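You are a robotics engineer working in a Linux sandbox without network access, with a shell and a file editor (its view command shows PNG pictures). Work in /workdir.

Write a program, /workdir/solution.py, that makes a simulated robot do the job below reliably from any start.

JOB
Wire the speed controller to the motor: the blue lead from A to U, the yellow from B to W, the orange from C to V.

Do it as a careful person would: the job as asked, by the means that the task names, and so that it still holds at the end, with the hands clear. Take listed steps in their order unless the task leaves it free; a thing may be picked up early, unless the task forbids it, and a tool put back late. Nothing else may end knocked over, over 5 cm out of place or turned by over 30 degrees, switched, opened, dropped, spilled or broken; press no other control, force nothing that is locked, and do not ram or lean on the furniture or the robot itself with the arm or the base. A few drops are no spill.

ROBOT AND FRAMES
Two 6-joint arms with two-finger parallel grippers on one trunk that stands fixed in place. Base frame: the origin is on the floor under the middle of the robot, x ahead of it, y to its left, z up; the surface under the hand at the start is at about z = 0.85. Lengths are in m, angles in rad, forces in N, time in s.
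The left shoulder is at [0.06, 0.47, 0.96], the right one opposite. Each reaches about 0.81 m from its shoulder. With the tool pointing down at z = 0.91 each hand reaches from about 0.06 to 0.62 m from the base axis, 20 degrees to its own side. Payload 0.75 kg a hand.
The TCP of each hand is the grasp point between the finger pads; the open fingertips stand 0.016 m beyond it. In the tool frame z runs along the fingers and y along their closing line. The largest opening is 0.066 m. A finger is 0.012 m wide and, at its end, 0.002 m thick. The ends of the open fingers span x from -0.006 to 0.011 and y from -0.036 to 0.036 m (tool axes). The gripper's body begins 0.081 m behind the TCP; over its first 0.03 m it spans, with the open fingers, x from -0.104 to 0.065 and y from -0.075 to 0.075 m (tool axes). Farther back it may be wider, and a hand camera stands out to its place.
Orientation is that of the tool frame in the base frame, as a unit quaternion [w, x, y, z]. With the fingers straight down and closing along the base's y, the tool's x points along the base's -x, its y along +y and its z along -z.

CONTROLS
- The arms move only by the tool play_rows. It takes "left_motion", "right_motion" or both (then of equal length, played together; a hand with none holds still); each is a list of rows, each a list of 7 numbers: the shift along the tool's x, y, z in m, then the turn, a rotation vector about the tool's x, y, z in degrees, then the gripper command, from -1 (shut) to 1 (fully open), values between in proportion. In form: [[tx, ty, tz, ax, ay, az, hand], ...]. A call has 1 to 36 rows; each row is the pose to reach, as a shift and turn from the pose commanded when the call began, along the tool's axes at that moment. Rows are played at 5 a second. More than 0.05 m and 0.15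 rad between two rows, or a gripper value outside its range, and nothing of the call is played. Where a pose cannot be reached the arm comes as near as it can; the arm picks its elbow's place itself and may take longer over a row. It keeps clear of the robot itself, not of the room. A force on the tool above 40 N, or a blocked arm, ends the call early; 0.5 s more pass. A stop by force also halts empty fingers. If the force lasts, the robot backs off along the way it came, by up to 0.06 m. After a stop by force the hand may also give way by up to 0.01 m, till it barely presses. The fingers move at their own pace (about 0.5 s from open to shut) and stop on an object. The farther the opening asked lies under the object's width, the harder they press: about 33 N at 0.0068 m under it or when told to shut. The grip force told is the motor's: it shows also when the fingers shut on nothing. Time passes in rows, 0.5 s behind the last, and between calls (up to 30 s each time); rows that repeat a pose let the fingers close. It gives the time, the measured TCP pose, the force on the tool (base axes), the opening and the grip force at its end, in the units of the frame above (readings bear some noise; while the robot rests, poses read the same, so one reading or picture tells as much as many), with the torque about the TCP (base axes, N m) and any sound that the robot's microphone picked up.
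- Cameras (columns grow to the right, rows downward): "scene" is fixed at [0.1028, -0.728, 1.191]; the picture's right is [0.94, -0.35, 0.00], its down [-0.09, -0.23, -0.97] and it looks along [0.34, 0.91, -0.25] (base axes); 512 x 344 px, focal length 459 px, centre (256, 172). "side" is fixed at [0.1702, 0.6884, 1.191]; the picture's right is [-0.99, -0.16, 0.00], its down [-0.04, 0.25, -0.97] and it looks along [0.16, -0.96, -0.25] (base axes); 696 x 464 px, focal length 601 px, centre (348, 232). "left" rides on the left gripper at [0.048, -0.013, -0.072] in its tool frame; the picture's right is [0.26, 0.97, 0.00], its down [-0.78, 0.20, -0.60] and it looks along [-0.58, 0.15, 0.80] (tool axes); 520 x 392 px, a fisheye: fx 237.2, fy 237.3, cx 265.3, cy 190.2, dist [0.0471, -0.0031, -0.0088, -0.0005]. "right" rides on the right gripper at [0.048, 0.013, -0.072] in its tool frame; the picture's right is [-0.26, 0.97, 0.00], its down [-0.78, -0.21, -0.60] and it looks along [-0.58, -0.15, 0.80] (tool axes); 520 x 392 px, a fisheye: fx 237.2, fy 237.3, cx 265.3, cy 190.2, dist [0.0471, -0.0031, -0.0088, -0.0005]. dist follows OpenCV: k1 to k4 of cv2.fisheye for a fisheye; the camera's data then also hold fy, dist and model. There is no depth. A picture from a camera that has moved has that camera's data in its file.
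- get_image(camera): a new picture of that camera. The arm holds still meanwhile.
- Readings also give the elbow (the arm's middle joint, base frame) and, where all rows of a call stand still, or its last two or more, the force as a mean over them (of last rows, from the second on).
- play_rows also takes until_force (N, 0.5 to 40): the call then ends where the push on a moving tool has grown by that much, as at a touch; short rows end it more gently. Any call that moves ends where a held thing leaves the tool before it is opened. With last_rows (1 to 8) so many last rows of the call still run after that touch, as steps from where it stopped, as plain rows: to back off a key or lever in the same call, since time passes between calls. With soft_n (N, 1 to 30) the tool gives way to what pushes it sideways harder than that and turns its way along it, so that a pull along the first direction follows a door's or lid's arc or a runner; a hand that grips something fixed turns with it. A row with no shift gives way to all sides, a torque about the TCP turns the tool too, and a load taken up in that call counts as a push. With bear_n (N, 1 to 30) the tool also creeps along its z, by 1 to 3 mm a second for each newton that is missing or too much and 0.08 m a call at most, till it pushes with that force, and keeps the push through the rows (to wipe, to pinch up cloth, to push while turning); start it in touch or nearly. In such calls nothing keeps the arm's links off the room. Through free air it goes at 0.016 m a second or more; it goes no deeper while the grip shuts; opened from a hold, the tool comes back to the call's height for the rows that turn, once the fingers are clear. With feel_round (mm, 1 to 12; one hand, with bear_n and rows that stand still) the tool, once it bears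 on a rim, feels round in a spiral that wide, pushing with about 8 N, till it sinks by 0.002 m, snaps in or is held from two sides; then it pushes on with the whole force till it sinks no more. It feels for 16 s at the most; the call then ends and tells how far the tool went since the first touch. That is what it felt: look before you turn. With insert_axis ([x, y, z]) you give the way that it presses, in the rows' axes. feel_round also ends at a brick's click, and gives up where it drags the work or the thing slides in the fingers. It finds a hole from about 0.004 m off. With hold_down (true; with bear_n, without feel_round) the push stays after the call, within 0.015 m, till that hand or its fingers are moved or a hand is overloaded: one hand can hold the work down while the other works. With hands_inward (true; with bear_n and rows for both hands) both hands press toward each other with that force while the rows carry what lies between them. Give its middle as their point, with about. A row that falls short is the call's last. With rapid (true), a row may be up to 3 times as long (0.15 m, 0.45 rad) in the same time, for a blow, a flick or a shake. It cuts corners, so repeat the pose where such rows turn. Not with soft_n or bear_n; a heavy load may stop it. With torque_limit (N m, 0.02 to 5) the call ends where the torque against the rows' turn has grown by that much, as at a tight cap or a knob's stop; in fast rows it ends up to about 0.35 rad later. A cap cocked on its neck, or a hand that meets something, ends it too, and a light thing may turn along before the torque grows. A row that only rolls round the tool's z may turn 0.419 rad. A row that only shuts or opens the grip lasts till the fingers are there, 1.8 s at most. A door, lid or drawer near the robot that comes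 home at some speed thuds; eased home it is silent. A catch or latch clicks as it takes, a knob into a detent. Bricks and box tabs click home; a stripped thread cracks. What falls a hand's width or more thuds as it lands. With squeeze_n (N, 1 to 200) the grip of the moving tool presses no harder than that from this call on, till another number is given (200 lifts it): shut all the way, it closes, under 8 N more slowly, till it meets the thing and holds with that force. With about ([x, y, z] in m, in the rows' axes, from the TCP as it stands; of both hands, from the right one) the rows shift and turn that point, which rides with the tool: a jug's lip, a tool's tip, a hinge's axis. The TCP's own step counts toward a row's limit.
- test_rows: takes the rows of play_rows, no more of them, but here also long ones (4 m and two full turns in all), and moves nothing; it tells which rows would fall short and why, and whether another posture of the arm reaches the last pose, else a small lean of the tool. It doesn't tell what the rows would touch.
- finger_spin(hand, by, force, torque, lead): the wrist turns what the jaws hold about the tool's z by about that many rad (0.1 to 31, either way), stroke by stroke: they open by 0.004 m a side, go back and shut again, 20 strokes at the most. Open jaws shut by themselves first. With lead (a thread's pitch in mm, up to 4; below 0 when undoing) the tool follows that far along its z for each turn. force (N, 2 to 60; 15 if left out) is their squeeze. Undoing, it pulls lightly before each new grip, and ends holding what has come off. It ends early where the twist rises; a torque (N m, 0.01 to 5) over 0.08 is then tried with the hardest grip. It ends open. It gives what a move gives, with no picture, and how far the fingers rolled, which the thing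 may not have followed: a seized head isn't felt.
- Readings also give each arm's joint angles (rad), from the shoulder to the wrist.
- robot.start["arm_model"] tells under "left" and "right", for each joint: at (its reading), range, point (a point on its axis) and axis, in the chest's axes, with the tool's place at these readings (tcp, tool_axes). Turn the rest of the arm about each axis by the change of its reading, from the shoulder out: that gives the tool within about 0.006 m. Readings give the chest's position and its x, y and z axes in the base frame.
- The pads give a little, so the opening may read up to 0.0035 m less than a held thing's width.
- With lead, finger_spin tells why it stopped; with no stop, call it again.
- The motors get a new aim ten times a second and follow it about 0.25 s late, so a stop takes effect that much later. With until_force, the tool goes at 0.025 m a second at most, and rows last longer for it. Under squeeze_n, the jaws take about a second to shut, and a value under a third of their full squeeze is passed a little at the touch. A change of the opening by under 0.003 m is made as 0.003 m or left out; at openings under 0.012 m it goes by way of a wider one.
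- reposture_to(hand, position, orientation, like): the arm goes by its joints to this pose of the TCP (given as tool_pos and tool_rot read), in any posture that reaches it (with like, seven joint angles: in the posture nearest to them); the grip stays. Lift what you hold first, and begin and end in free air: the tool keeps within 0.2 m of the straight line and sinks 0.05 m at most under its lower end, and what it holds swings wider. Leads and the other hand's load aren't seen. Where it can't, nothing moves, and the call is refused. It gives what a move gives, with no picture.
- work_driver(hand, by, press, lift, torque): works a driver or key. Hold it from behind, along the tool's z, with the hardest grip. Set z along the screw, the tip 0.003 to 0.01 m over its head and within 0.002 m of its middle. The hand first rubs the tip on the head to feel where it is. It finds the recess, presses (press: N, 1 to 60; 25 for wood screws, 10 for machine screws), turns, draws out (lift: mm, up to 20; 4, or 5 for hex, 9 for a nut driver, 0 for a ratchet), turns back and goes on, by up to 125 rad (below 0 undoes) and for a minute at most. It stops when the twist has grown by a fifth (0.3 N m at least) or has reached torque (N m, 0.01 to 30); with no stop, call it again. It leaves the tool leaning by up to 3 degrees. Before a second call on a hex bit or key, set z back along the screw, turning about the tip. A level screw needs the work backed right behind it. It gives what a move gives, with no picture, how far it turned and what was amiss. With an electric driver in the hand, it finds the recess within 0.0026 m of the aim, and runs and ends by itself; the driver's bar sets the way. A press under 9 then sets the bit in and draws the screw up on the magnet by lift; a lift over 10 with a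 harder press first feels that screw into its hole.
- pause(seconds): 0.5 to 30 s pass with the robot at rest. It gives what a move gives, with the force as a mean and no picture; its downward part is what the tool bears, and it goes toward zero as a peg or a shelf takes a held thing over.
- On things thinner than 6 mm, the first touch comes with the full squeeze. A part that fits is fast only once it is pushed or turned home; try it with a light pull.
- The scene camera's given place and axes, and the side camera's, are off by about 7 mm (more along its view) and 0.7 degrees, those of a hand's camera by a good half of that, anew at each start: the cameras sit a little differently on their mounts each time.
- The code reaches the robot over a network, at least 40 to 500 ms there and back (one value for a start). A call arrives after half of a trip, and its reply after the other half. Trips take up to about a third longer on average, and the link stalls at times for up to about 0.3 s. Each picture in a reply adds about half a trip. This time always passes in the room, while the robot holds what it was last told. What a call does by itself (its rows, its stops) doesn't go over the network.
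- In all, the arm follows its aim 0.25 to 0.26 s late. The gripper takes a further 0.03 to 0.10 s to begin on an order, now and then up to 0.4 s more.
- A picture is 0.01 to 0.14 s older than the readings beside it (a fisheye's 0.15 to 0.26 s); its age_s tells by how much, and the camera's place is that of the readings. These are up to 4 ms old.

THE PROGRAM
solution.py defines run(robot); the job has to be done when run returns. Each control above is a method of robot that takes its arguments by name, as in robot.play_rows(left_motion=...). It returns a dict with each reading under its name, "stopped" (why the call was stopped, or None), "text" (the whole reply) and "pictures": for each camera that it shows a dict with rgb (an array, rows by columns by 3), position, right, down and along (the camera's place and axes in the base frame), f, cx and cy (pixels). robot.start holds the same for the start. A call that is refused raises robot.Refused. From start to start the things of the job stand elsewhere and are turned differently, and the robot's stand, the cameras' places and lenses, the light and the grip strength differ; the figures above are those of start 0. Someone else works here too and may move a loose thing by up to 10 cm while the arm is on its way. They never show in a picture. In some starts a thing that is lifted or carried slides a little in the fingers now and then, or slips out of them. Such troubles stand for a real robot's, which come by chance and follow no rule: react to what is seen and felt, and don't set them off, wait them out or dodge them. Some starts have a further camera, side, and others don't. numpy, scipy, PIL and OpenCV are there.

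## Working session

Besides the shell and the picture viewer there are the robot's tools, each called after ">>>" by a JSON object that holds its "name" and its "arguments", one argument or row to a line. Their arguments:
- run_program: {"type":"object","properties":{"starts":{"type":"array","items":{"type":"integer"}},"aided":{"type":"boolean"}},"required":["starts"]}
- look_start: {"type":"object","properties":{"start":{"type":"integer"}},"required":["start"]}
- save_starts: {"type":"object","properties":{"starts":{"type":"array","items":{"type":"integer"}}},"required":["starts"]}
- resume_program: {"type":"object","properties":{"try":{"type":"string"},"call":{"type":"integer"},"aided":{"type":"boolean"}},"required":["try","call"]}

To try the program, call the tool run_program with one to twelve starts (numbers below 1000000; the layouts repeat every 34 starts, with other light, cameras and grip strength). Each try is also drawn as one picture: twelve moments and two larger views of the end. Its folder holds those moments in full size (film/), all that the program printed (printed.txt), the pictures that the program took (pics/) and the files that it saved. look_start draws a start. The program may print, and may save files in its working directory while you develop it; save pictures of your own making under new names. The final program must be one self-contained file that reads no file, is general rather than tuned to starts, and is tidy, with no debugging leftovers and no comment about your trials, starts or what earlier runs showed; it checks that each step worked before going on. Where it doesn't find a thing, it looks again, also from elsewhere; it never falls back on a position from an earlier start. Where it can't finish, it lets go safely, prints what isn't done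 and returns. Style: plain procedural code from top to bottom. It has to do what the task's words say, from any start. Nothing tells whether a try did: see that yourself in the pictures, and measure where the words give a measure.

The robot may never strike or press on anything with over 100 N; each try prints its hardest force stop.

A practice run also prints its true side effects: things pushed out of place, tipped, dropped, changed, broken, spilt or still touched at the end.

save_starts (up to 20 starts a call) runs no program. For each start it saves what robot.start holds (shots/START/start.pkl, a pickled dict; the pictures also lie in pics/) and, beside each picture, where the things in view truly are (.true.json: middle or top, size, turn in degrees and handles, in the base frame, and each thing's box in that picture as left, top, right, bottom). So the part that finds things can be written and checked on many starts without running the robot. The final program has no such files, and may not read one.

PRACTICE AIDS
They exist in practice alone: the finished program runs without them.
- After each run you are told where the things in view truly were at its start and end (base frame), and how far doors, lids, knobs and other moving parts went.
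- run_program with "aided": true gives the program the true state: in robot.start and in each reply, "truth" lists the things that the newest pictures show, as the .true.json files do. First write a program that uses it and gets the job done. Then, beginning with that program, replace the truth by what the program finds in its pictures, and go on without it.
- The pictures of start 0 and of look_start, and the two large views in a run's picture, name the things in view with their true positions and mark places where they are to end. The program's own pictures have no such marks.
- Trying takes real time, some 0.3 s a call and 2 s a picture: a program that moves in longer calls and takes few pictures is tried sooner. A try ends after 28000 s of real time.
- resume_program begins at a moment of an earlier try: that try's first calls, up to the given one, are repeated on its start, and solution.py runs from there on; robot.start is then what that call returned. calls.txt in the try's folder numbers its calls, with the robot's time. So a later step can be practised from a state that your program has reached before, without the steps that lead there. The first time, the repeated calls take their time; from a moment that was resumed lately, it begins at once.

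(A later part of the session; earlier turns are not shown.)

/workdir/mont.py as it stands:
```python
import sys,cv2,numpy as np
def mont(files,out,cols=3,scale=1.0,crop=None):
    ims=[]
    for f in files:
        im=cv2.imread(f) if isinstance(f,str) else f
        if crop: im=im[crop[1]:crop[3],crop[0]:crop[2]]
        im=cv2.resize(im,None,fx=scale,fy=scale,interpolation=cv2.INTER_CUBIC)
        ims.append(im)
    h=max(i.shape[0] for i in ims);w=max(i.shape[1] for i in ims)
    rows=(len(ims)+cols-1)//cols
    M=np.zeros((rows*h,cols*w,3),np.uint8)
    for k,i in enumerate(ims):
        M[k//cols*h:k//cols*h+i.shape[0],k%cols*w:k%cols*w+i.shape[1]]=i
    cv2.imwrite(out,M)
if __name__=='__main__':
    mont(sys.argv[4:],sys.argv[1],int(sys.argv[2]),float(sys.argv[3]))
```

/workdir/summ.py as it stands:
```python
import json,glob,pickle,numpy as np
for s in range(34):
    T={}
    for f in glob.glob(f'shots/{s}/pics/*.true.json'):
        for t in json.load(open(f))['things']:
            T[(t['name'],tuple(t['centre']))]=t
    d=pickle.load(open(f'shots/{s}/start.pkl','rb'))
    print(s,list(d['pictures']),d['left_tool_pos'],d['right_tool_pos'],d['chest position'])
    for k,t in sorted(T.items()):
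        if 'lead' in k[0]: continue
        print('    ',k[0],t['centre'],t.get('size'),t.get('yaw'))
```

View /workdir/v/a.png

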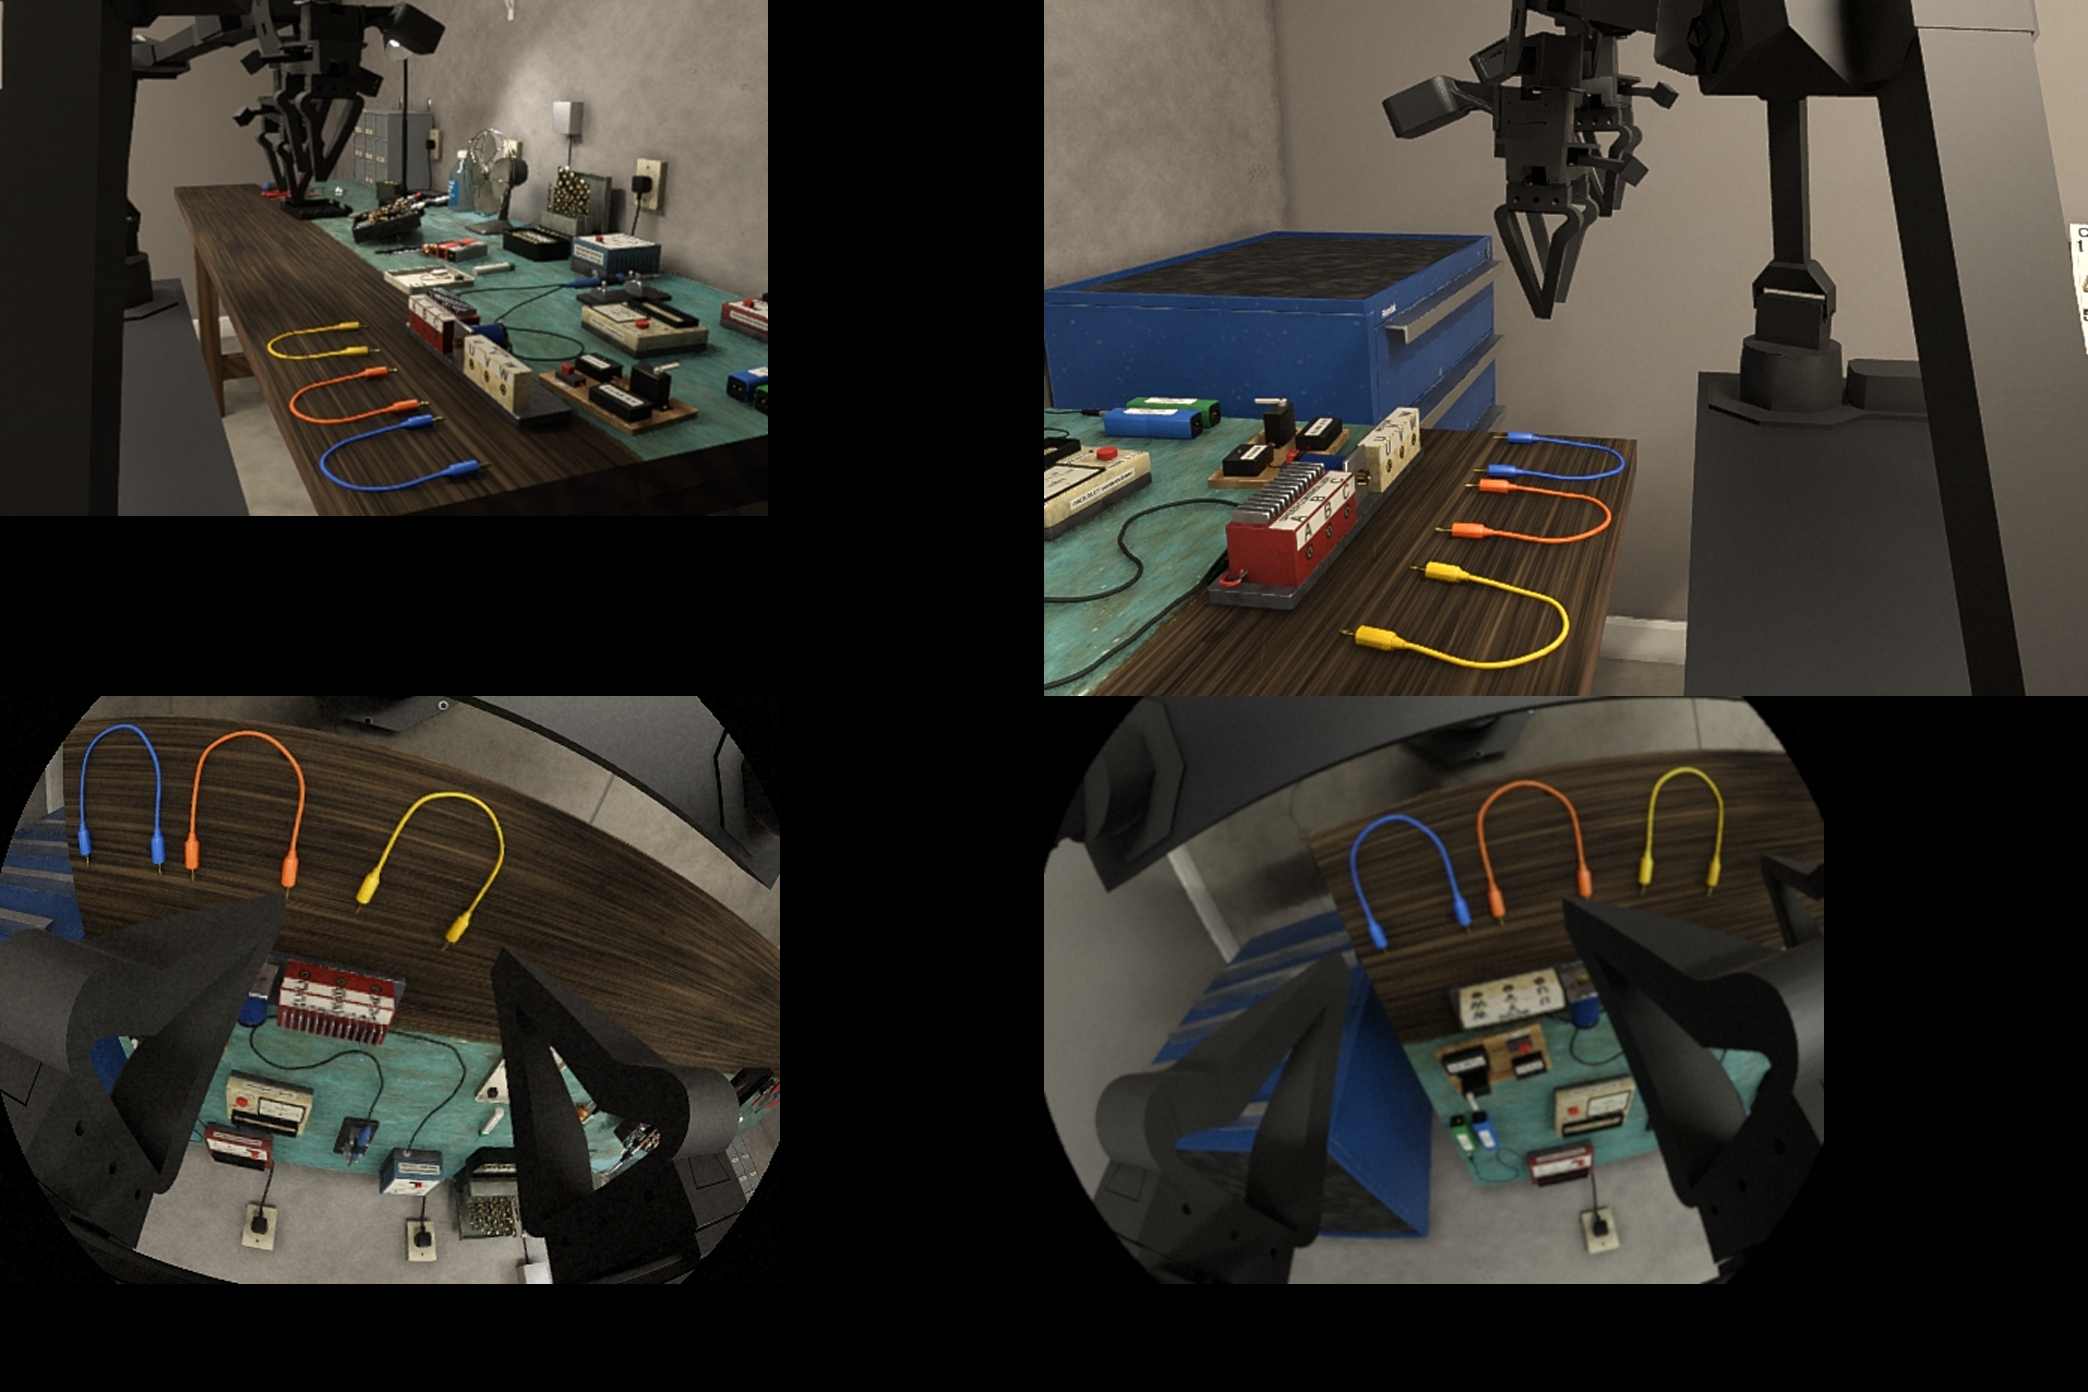

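```bash
cd /workdir; cat > crops.py <<'E'
import json,cv2,numpy as np,os
from mont import mont
ims=[]
for s in range(34):
    for cam in ['side']:
        f=f'shots/{s}/pics/000_{cam}.true.json'
        if not os.path.exists(f): print('no',s,cam); continue
        for t in json.load(open(f))['things']:
            if t['name']=='motor test stand':
                b=t['box']; im=cv2.imread(f'shots/{s}/pics/000_{cam}.png')
                c=im[max(0,b[1]-5):b[3]+5,max(0,b[0]-5):b[2]+5]
                c=cv2.resize(c,(330,330),interpolation=cv2.INTER_CUBIC)
                cv2.putText(c,str(s),(5,20),0,0.7,(0,255,0),2)
                ims.append(c)
mont(ims[:24],'v/a.png',6)
E
python3 crops.py; python3 summ.py | grep -E "motor test|^[0-9]" | paste - - | awk '{print}' | sed 's/  */ /g' | cut -c1-220
```

```text
0 ['scene', 'right', 'left', 'side'] [0.2785, 0.0764, 1.0819] [0.2644, -0.1163, 1.1254] [-0.0001, -0.0, 0.9601]	 motor test stand [0.487, -0.015, 0.883] [0.31, 0.066, 0.067] -90.0
1 ['scene', 'right', 'left', 'side'] [0.3692, 0.2547, 1.083] [0.2812, -0.0636, 1.0812] [0.0001, 0.0001, 0.96]	 motor test stand [0.487, 0.085, 0.883] [0.31, 0.066, 0.067] -90.0
2 ['scene', 'right', 'left', 'side'] [0.3015, 0.185, 1.0824] [0.275, -0.0863, 1.0817] [-0.0, 0.0001, 0.96]	 motor test stand [0.529, 0.078, 0.883] [0.31, 0.066, 0.067] -92.0
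3 ['scene', 'right', 'left', 'side'] [0.2728, 0.0953, 1.106] [0.2624, -0.1205, 1.1212] [0.0001, 0.0001, 0.9601]	 motor test stand [0.478, 0.019, 0.883] [0.31, 0.066, 0.067] -89.0
4 ['scene', 'right', 'left', 'side'] [0.2695, 0.1053, 1.0818] [0.3076, -0.1741, 1.0823] [-0.0, -0.0001, 0.9599]	 motor test stand [0.528, -0.034, 0.883] [0.31, 0.066, 0.067] -89.0
5 ['scene', 'right', 'left', 'side'] [0.3246, 0.2641, 1.1201] [0.2785, -0.0764, 1.1089] [0.0, 0.0001, 0.9602]	 motor test stand [0.533, 0.055, 0.883] [0.31, 0.066, 0.067] -93.0
6 ['scene', 'right', 'left', 'side'] [0.2871, 0.0335, 1.0807] [0.3453, -0.2355, 1.0824] [0.0001, -0.0, 0.96]	 motor test stand [0.432, -0.072, 0.883] [0.31, 0.066, 0.067] -88.0
7 ['scene', 'right', 'left', 'side'] [0.3488, 0.2299, 1.0825] [0.2816, -0.0628, 1.0813] [-0.0002, -0.0001, 0.96]	 motor test stand [0.437, 0.035, 0.883] [0.31, 0.066, 0.067] -90.0
8 ['scene', 'right', 'left', 'side'] [0.3044, 0.1795, 1.1143] [0.2735, -0.0923, 1.0817] [-0.0, 0.0001, 0.96]	 motor test stand [0.477, 0.008, 0.883] [0.31, 0.066, 0.067] -91.0
9 ['scene', 'right', 'left', 'side'] [0.2631, 0.1196, 1.0821] [0.2692, -0.1039, 1.1187] [-0.0001, 0.0, 0.96]	 motor test stand [0.478, 0.034, 0.883] [0.31, 0.066, 0.067] -89.0
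10 ['scene', 'right', 'left', 'side'] [0.2624, 0.1216, 1.0821] [0.265, -0.1149, 1.122] [0.0, 0.0001, 0.9601]	 motor test stand [0.437, -0.015, 0.883] [0.31, 0.066, 0.067] -90.0
11 ['scene', 'right', 'left', 'side'] [0.3127, 0.1642, 1.0828] [0.2664, -0.1136, 1.0822] [0.0001, -0.0, 0.96]	 motor test stand [0.432, 0.008, 0.883] [0.31, 0.066, 0.067] -92.0
12 ['scene', 'right', 'left', 'side'] [0.2958, 0.195, 1.1139] [0.2824, -0.0604, 1.1056] [0.0, -0.0001, 0.96]	 motor test stand [0.537, 0.085, 0.883] [0.31, 0.066, 0.067] -90.0
13 ['scene', 'right', 'left', 'side'] [0.2734, 0.0922, 1.0821] [0.2703, -0.1019, 1.0819] [0.0, 0.0001, 0.9599]	 motor test stand [0.431, -0.003, 0.883] [0.31, 0.066, 0.067] -90.0
14 ['scene', 'right', 'left', 'side'] [0.2749, 0.0881, 1.082] [0.2971, -0.1918, 1.128] [0.0, 0.0001, 0.96]	 motor test stand [0.537, -0.065, 0.883] [0.31, 0.066, 0.067] -90.0
15 ['scene', 'right', 'left', 'side'] [0.3209, 0.2679, 1.0828] [0.2853, -0.0413, 1.0807] [0.0001, -0.0001, 0.9599]	 motor test stand [0.484, 0.13, 0.883] [0.31, 0.066, 0.067] -90.0
16 ['scene', 'right', 'left', 'side'] [0.2981, 0.1903, 1.0826] [0.2799, -0.0707, 1.1052] [0.0001, 0.0, 0.9599]	 motor test stand [0.534, 0.092, 0.883] [0.31, 0.066, 0.067] -90.0
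17 ['scene', 'right', 'left', 'side'] [0.2628, 0.1203, 1.1192] [0.2669, -0.1093, 1.1104] [0.0001, 0.0, 0.9599]	 motor test stand [0.486, -0.02, 0.883] [0.31, 0.066, 0.067] -88.0
18 ['scene', 'right', 'left', 'side'] [0.2943, 0.1965, 1.1372] [0.2854, -0.0423, 1.081] [0.0001, -0.0001, 0.96]	 motor test stand [0.489, 0.104, 0.883] [0.31, 0.066, 0.067] -90.0
19 ['scene', 'right', 'left', 'side'] [0.2792, 0.2182, 1.1499] [0.283, -0.0579, 1.0816] [-0.0001, -0.0001, 0.96]	 motor test stand [0.481, 0.093, 0.883] [0.31, 0.066, 0.067] -91.0
20 ['scene', 'right', 'left', 'side'] [0.2697, 0.1041, 1.0822] [0.3049, -0.1785, 1.0823] [-0.0001, -0.0, 0.96]	 motor test stand [0.434, -0.047, 0.883] [0.31, 0.066, 0.067] -90.0
21 ['scene', 'right', 'left', 'side'] [0.2657, 0.1145, 1.1038] [0.2609, -0.1244, 1.0824] [0.0002, -0.0001, 0.9599]	 motor test stand [0.488, -0.008, 0.883] [0.31, 0.066, 0.067] -91.0
22 ['scene', 'right', 'left', 'side'] [0.2627, 0.1214, 1.0818] [0.279, -0.0741, 1.0813] [-0.0, -0.0, 0.9601]	 motor test stand [0.438, 0.074, 0.883] [0.31, 0.066, 0.067] -89.0
23 ['scene', 'right', 'left', 'side'] [0.3017, 0.1857, 1.1187] [0.2697, -0.1018, 1.0819] [-0.0002, -0.0001, 0.9601]	 motor test stand [0.437, 0.035, 0.883] [0.31, 0.066, 0.067] -90.0
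24 ['scene', 'right', 'left', 'side'] [0.303, 0.1823, 1.1242] [0.2808, -0.0648, 1.0814] [-0.0002, 0.0, 0.9601]	 motor test stand [0.43, 0.041, 0.883] [0.31, 0.066, 0.067] -90.0
25 ['scene', 'right', 'left', 'side'] [0.3048, 0.1801, 1.0827] [0.2807, -0.0674, 1.0812] [0.0001, 0.0002, 0.9601]	 motor test stand [0.535, 0.048, 0.883] [0.31, 0.066, 0.067] -89.0
26 ['scene', 'right', 'left', 'side'] [0.2628, 0.1202, 1.0823] [0.2688, -0.1044, 1.0815] [-0.0001, -0.0002, 0.9602]	 motor test stand [0.487, 0.035, 0.883] [0.31, 0.066, 0.067] -90.0
27 ['scene', 'right', 'left', 'side'] [0.3162, 0.1583, 1.0827] [0.2678, -0.108, 1.1219] [0.0001, -0.0, 0.9601]	 motor test stand [0.439, 0.052, 0.883] [0.31, 0.066, 0.067] -91.0
28 ['scene', 'right', 'left', 'side'] [0.2662, 0.1133, 1.1142] [0.3154, -0.1595, 1.0822] [-0.0001, 0.0001, 0.96]	 motor test stand [0.425, -0.023, 0.883] [0.31, 0.066, 0.067] -90.0
29 ['scene', 'right', 'left', 'side'] [0.3352, 0.2494, 1.0828] [0.2783, -0.0752, 1.0818] [0.0001, 0.0, 0.9598]	 motor test stand [0.532, 0.064, 0.883] [0.31, 0.066, 0.067] -88.0
30 ['scene', 'right', 'left', 'side'] [0.3554, 0.2817, 1.0827] [0.2832, -0.0546, 1.0815] [-0.0, -0.0002, 0.9599]	 motor test stand [0.482, 0.094, 0.883] [0.31, 0.066, 0.067] -87.0
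31 ['scene', 'right', 'left', 'side'] [0.2595, 0.1278, 1.128] [0.2736, -0.0911, 1.0818] [-0.0001, 0.0, 0.9601]	 motor test stand [0.437, 0.035, 0.883] [0.31, 0.066, 0.067] -90.0
32 ['scene', 'right', 'left', 'side'] [0.2911, 0.2011, 1.1294] [0.2759, -0.0823, 1.0811] [-0.0002, -0.0001, 0.9599]	 motor test stand [0.487, 0.035, 0.883] [0.31, 0.066, 0.067] -90.0
33 ['scene', 'right', 'left', 'side'] [0.2757, 0.0865, 1.0816] [0.3129, -0.1643, 1.0826] [-0.0001, 0.0, 0.96]	 motor test stand [0.479, 0.011, 0.883] [0.31, 0.066, 0.067] -90.0
```

View /workdir/v/a.png

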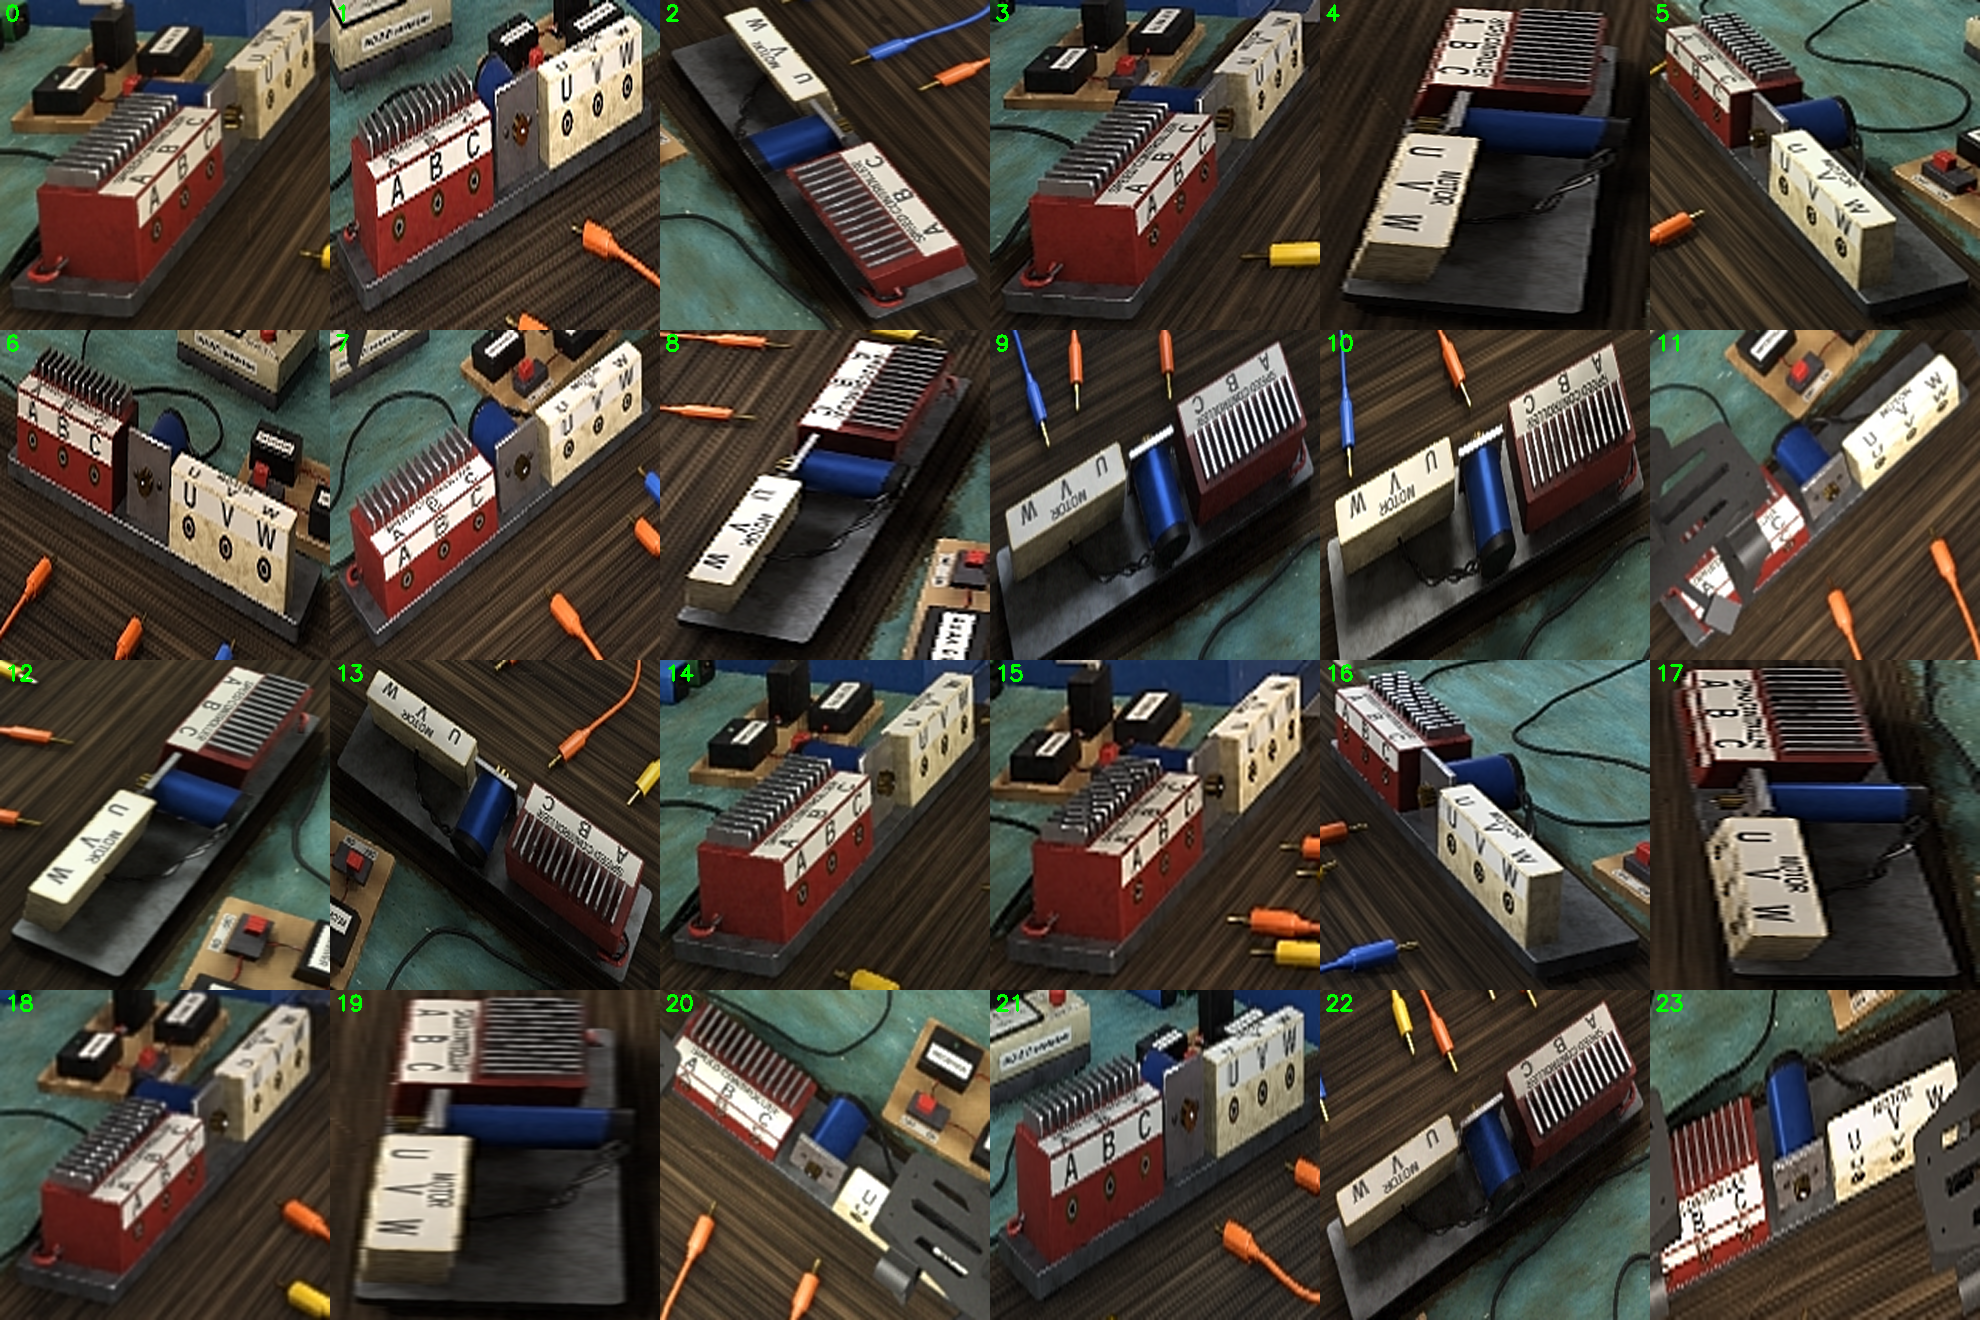

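```bash
cd /workdir; cat > solution.py <<'E'
import numpy as np, pickle, time
from scipy.spatial.transform import Rotation as Rot
LOG=[]
def pose(r,h):
    q=r[h+'_tool_rot']; return np.array(r[h+'_tool_pos']), Rot.from_quat([q[1],q[2],q[3],q[0]]).as_matrix()
def orient(yaw,tilt,roll=0):
    return Rot.from_euler('z',yaw,degrees=True).as_matrix()@Rot.from_euler('x',roll,degrees=True).as_matrix()@Rot.from_euler('y',180-tilt,degrees=True).as_matrix()
def run(robot):
    S={'r':robot.start}
    def go(h,p,R,g=1,step=0.03,**kw):
        p0,R0=pose(S['r'],h)
        d=R0.T@(np.array(p)-p0); w=Rot.from_matrix(R0.T@R).as_rotvec()
        n=max(1,int(np.ceil(max(np.linalg.norm(d)/step,np.linalg.norm(w)/0.1))))
        rows=[[*(d*k/n),*np.degrees(w*k/n),g] for k in range(1,n+1)]
        t=time.time()
        r=robot.play_rows(**{h+'_motion':rows},**kw); S['r']=r
        p1,R1=pose(r,h)
        print(h,'t',r['time'],'err',np.round((p1-p)*1000,1),np.round(np.degrees(Rot.from_matrix(R1@R.T).as_rotvec()),2),r['stopped'],list(r['pictures']),r[h+'_force'],round(time.time()-t,2))
        return r
    def pic(c):
        r=robot.get_image(camera=c); LOG.append(r); return r
    r=go('right',[0.25,-0.25,1.08],orient(0,0))
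    print(r['text']); print(r.keys())
    for p,yaw,t in [([0.36,0.06,0.95],0,25),([0.41,0.06,0.91],0,25),([0.41,0.10,0.91],-20,25),([0.41,0.02,0.91],20,25),([0.41,-0.03,0.91],0,25),([0.41,-0.09,0.91],0,25),([0.40,-0.09,0.92],-25,25),([0.36,-0.02,0.96],0,25)]:
        go('left',p,orient(yaw,t)); go('left',p,orient(yaw,t))
        r=pic('left')
    print(r['text']); print(r.keys())
    pic('scene'); pic('side')
    for k in range(8):
        r=robot.play_rows(left_motion=[[0,0.001,0,0,0,0,1]]); print(r['left_tool_pos'],r['left_force'])
    for k in range(8):
        r=robot.play_rows(left_motion=[[0,-0.001,0,0,0,0,1]]); print(r['left_tool_pos'],r['left_force'])
    for k in range(8):
        r=robot.play_rows(left_motion=[[0,0,0.001,0,0,0,1]]); print(r['left_tool_pos'],r['left_force'])
    for k in range(8):
        r=robot.play_rows(left_motion=[[0,0,-0.001,0,0,0,1]]); print(r['left_tool_pos'],r['left_force'])
    r=robot.play_rows(left_motion=[[0,0,0,0,0,0,-0.6]]*3); pic('left')
    r=robot.play_rows(left_motion=[[0,0,0,0,0,0,-1]]*3); pic('left')
    print(robot.test_rows(left_motion=[[-0.3,0,0,0,0,0,1]]))
    pickle.dump(LOG,open('log.pkl','wb'))
E
```

```text
(no output)
```

>>> {"name": "run_program", "arguments": {
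  "starts": [0],
  "aided": true
}}

```text
start 0: the program ran to its end; ended at 51 s after 64 calls; force stops 0; side effects: none; picture: runs/003_start0/film.png
truly, at the start (base frame, m): yellow lead middle [0.298, 0.137, 0.853]; yellow plug middle [0.385, 0.169, 0.856], turned -101.0 degrees; yellow plug middle [0.366, 0.075, 0.856], turned -101.0 degrees; orange lead middle [0.288, -0.045, 0.853]; orange plug middle [0.366, 0.003, 0.856], turned -90.0 degrees; orange plug middle [0.366, -0.093, 0.856], turned -90.0 degrees; blue lead middle [0.289, -0.179, 0.853]; blue plug middle [0.367, -0.13, 0.856], turned -89.0 degrees; blue plug middle [0.369, -0.226, 0.856], turned -89.0 degrees; motor test stand middle [0.487, -0.015, 0.883], turned -90.0 degrees; receiver switch middle [0.563, -0.096, 0.873], slid to 0.0 (shut 0.0, open 0.01); servo test board middle [0.595, -0.14, 0.872], turned -84.0 degrees; servo arm middle [0.627, -0.182, 0.899], turned to -0.0 degrees (shut -50.0, open 50.0)
truly, at the end (base frame, m): yellow lead middle [0.298, 0.137, 0.853]; yellow plug middle [0.385, 0.169, 0.856], turned -101.0 degrees; yellow plug middle [0.366, 0.075, 0.856], turned -101.0 degrees; orange lead middle [0.288, -0.045, 0.853]; orange plug middle [0.366, 0.003, 0.856], turned -90.0 degrees; orange plug middle [0.366, -0.093, 0.856], turned -90.0 degrees; blue lead middle [0.289, -0.179, 0.853]; blue plug middle [0.367, -0.13, 0.856], turned -89.0 degrees; blue plug middle [0.369, -0.226, 0.856], turned -89.0 degrees; motor test stand middle [0.487, -0.015, 0.883], turned -90.0 degrees; receiver switch middle [0.563, -0.096, 0.873], slid to 0.0 (shut 0.0, open 0.01); servo test board middle [0.595, -0.14, 0.872], turned -84.0 degrees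; servo arm middle [0.627, -0.182, 0.899], turned to -0.0 degrees (shut -50.0, open 50.0); tester button middle [0.717, -0.037, 0.89], slid to -0.0 (shut 0.0, open 0.003); battery tester middle [0.75, 0.0, 0.872], turned -94.0 degrees
truly, parts that move: receiver switch slides from 0 (shut) to 10 (open) mm: 0 at the start, 0 to 0 on the way, 0 at the end; servo arm turns from -50 (shut) to 50 (open) degrees: -0 at the start, -0 to -0 on the way, -0 at the end; tester button slides from 0 (shut) to 3 (open) mm: -0 at the start, -0 to -0 on the way, -0 at the end
tched; short by 0.221 m and 0.0 rad; no clear posture reaches the last pose from here)', 'truth': [{'name': 'yellow lead', 'centre': [0.298, 0.137, 0.853], 'corners': [[0.362, 0.174, 0.856], [0.286, 0.177, 0.852], [0.267, 0.107, 0.852], [0.343, 0.079, 0.856]], 'top_z': 0.856}, {'name': 'yellow plug', 'centre': [0.385, 0.169, 0.856], 'size': [0.012, 0.012, 0.049], 'yaw': -101.0, 'tilt': 90, 'foot_top_z': [0.85, 0.862]}, {'name': 'yellow plug', 'centre': [0.366, 0.075, 0.856], 'size': [0.012, 0.012, 0.049], 'yaw': -101.0, 'tilt': 90, 'foot_top_z': [0.85, 0.862]}, {'name': 'orange lead', 'centre': [0.288, -0.045, 0.853], 'corners': [[0.343, -0.093, 0.856], [0.343, 0.003, 0.856], [0.268, -0.009, 0.852], [0.263, -0.081, 0.852]], 'top_z': 0.856}, {'name': 'orange plug', 'centre': [0.366, 0.003, 0.856], 'size': [0.012, 0.012, 0.049], 'yaw': -90.0, 'tilt': 90, 'foot_top_z': [0.85, 0.862]}, {'name': 'orange plug', 'centre': [0.366, -0.093, 0.856], 'size': [0.012, 0.012, 0.049], 'yaw': -90.0, 'tilt': 90, 'foot_top_z': [0.85, 0.862]}, {'name': 'blue lead', 'centre': [0.289, -0.179, 0.853], 'corners': [[0.345, -0.226, 0.856], [0.344, -0.13, 0.856], [0.258, -0.151, 0.852], [0.263, -0.212, 0.852]], 'top_z': 0.856}, {'name':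 'blue plug', 'centre': [0.367, -0.13, 0.856], 'size': [0.012, 0.012, 0.049], 'yaw': -89.0, 'tilt': 90, 'foot_top_z': [0.85, 0.862]}, {'name': 'blue plug', 'centre': [0.369, -0.226, 0.856], 'size': [0.012, 0.012, 0.049], 'yaw': -89.0, 'tilt': 90, 'foot_top_z': [0.85, 0.862]}, {'name': 'motor test stand', 'centre': [0.487, -0.015, 0.883], 'size': [0.31, 0.066, 0.067], 'yaw': -90.0, 'tilt': 0, 'foot_top_z': [0.85, 0.917]}, {'name': 'receiver switch', 'centre': [0.563, -0.096, 0.873], 'handles': [[0.563, -0.096, 0.873]], 'moves': 'slides', 'axis': [0.1, -0.99, 0.0], 'now': 0.0, 'shut_open': [0.0, 0.01]}, {'name': 'servo test board', 'centre': [0.595, -0.14, 0.872], 'size': [0.15, 0.095, 0.045], 'yaw': -84.0, 'tilt': 0, 'foot_top_z': [0.85, 0.895]}, {'name': 'servo arm', 'centre': [0.627, -0.182, 0.899], 'moves': 'turns', 'axis': [0.0, 0.0, 1.0], 'pivot': [0.615, -0.183, 0.898], 'now': -0.0, 'shut_open': [-50.0, 50.0]}, {'name': 'tester button', 'centre': [0.717, -0.037, 0.89], 'handles': [[0.717, -0.037, 0.893]], 'moves': 'slides', 'axis': [0.0, 0.0, -1.0], 'now': -0.0, 'shut_open': [0.0, 0.003]}, {'name': 'battery tester', 'centre': [0.75, 0.0, 0.872], 'size': [0.13, 0.112, 0.045], 'yaw': -94.0, 'tilt': 0, 'foot_top_z': [0.85, 0.895]}], 'pictures': {}}
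```

```bash
cd /workdir; ls runs/003_start0 runs/003_start0/pics | head -60; cut -c1-260 runs/003_start0/printed.txt; head -12 runs/003_start0/calls.txt | cut -c1-200
```

```text
runs/003_start0:
calls.txt
film
film.png
log.pkl
pics
printed.txt
solution.py

runs/003_start0/pics:
000_left.json
000_left.png
000_right.json
000_right.png
000_scene.json
000_scene.png
000_side.json
000_side.png
004_left.json
004_left.png
008_left.json
008_left.png
011_left.json
011_left.png
015_left.json
015_left.png
018_left.json
018_left.png
022_left.json
022_left.png
025_left.json
025_left.png
029_left.json
029_left.png
030_scene.json
030_scene.png
031_side.json
031_side.png
070_left.json
070_left.png
072_left.json
072_left.png
right t 1.6 err [ 0.1  4.7 -0.5] [0.   0.34 0.  ] None [] [2.1, 3.7, 2.7] 0.77
time: 1.6
left_tool_pos: [0.2787, 0.076, 1.0818]
left_tool_rot: [-0.003, 0.001, 1.0, 0.006]
left_force: [0.8, -1.9, 1.9]
left_ft_torque: [0.1, 0.01, 0.0]
left_grip_width: 0.066
left_gripper_force: 0.0
left_joint angles: [1.063, 0.354, 0.0, 1.014, 0.002, 1.789, 1.061]
left_elbow: [0.1379, 0.3299, 1.2211]
right_tool_pos: [0.2501, -0.2453, 1.0795]
right_tool_rot: [-0.003, 0.0, 1.0, 0.0]
right_force: [2.1, 3.7, 2.7]
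right_ft_torque: [-0.09, 0.05, 0.01]
right_grip_width: 0.066
right_gripper_force: 0.0
right_joint angles: [0.866, -0.211, 0.0, 1.737, 0.005, 1.621, 0.864]
right_elbow: [0.0569, -0.4731, 1.266]
right joints allow a turn about the tool's z of: [2.094, -3.84]
chest position: [-0.0001, -0.0, 0.9601]
chest axes: [[1.0, 0.0, 0.0], [0.0, 1.0, 0.0], [0.0, 0.0, 1.0]]
dict_keys(['stopped', 'text', 'time', 'left_tool_pos', 'left_tool_rot', 'left_force', 'left_ft_torque', 'left_grip_width', 'left_gripper_force', 'left_joint angles', 'left_elbow', 'right_tool_pos', 'right_tool_rot', 'right_force', 'right_ft_torque', 'right_gri
left t 3.4 err [ 1.7 -2.5  4.5] [-0.66  0.29  0.32] None [] [0.0, -0.8, 1.7] 0.81
left t 4.2 err [ 0.9  0.9 -2.3] [ 0.47 -0.07 -0.01] None [] [1.6, -2.4, 0.7] 0.4
left t 5.5 err [-6.3  3.3 -2.1] [ 0.72  0.04 -0.07] None [] [-3.1, 4.4, -0.3] 0.64
left t 6.3 err [ 0.  -0.3  0.5] [-0.29  0.04 -0.3 ] None [] [-1.5, 4.9, 0.0] 0.51
left t 8.1 err [ 2.6 -1.6 -9.2] [0.36 0.45 0.13] None [] [3.5, -5.7, -1.5] 0.85
left t 8.9 err [ 0.9  0.7 -0.7] [0.03 0.14 0.3 ] None [] [3.6, -4.7, -1.1] 0.42
left t 11.1 err [-1.2  1.9 11. ] [-0.57 -0.66 -0.45] None [] [-3.6, 5.9, -1.3] 0.99
left t 11.9 err [-1.  -1.1  1.9] [-0.1   0.13  0.03] None [] [-3.4, 7.0, -1.1] 0.47
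left t 13.5 err [ 1.7  2.1 -0.3] [ 0.12 -0.07  0.5 ] None [] [-3.2, 5.8, -0.1] 0.74
left t 14.3 err [ 0.5  0.6 -1.3] [ 0.16  0.04 -0.2 ] None [] [-4.2, 6.6, -1.3] 0.39
left t 15.5 err [ 0.3 32.7 -2.7] [ 0.32  0.18 -0.4 ] None [] [-2.3, 4.7, -0.4] 0.52
left t 16.3 err [ 0.7 31.8 -0.3] [-0.01 -0.07 -0.47] None [] [-3.2, 4.8, -0.1] 0.38
left t 18.1 err [  0.7   0.2 -13.3] [1.02 0.2  0.38] None [] [2.7, -4.0, -1.1] 0.85
left t 18.9 err [-0.8 -1.5  1.9] [-0.07  0.3   0.01] None [] [-0.7, 1.9, -1.0] 0.4
left t 20.6 err [ 1.  -1.1 -4.9] [-0.15 -0.18 -0.39] None [] [3.4, -8.3, 0.9] 0.79
left t 21.4 err [-0.5  3.5 -5. ] [0.89 0.18 0.2 ] None [] [0.2, -1.5, -2.9] 0.38
taken
dict_keys(['stopped', 'text', 'taken', 'truth', 'pictures'])
[0.3595, -0.0166, 0.958] [2.8, -6.4, -0.4]
[0.3593, -0.0163, 0.9595] [4.4, -9.2, 0.5]
[0.3587, -0.0148, 0.9602] [3.6, -9.4, 0.6]
[0.3579, -0.0137, 0.9597] [3.8, -9.1, 0.2]
[0.3577, -0.0135, 0.9593] [3.6, -8.8, 0.8]
[0.3571, -0.0122, 0.9598] [3.5, -8.8, 1.5]
[0.3569, -0.0119, 0.9599] [3.5, -8.0, 0.9]
[0.3565, -0.0109, 0.9597] [4.1, -8.2, 0.8]
[0.3564, -0.0108, 0.9598] [2.2, -5.2, -0.2]
[0.357, -0.0111, 0.9622] [-1.0, 2.1, -2.0]
[0.3571, -0.0116, 0.9636] [-0.9, 3.2, -1.7]
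[0.3572, -0.0117, 0.9639] [-0.9, 2.6, -1.9]
[0.3578, -0.0135, 0.9692] [-2.3, 4.7, -1.2]
[0.3579, -0.0137, 0.9695] [-1.7, 4.8, -1.1]
[0.3586, -0.0149, 0.9734] [-3.8, 7.3, -1.8]
[0.359, -0.0159, 0.973] [-2.6, 7.0, -1.1]
[0.359, -0.016, 0.9731] [-2.7, 6.7, -0.3]
[0.3595, -0.0166, 0.9725] [-3.2, 6.3, -0.9]
[0.3596, -0.0169, 0.9712] [-3.3, 6.9, -0.8]
[0.3598, -0.0174, 0.9713] [-1.5, 1.6, 0.1]
[0.3599, -0.0179, 0.9712] [-1.6, 2.1, 0.4]
[0.3597, -0.0182, 0.9695] [-2.7, 3.5, 0.0]
[0.3603, -0.0188, 0.9681] [1.7, -2.0, 0.8]
[0.3603, -0.0188, 0.9679] [0.2, 1.1, 1.2]
[0.3603, -0.0187, 0.9677] [-0.9, 1.3, -0.3]
[0.3602, -0.0186, 0.9676] [0.2, 1.4, -0.1]
[0.3599, -0.0182, 0.9674] [-0.7, 0.9, -0.1]
[0.3599, -0.0179, 0.9673] [0.2, -0.3, -0.3]
[0.3598, -0.0179, 0.9673] [2.5, -3.4, 0.9]
[0.3597, -0.0174, 0.9673] [0.7, -2.1, 0.1]
[0.3592, -0.0164, 0.9669] [-1.9, 3.9, -1.1]
[0.3592, -0.0163, 0.9671] [0.7, -1.0, -1.5]
{'stopped': None, 'text': 'left hand would fall short: row 1 (row 1: the arm is stretched; short by 0.221 m and 0.0 rad; no clear posture reaches the last pose from here)', 'left hand would fall short': 'row 1 (row 1: the arm is stretched; short by 0.221 m and
1 1.6 s play_rows
2 3.4 s play_rows
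3 4.2 s play_rows
4 4.3 s get_image
5 5.5 s play_rows
6 6.3 s play_rows
7 6.5 s get_image
8 8.1 s play_rows
9 8.9 s play_rows
10 9.0 s get_image
11 11.1 s play_rows
12 11.9 s play_rows
```

```bash
cd /workdir; python3 mont.py v/a.png 3 1.3 runs/003_start0/pics/{004,008,011,015,018,022,025,070,072}_left.png
```

```text
(no output)
```

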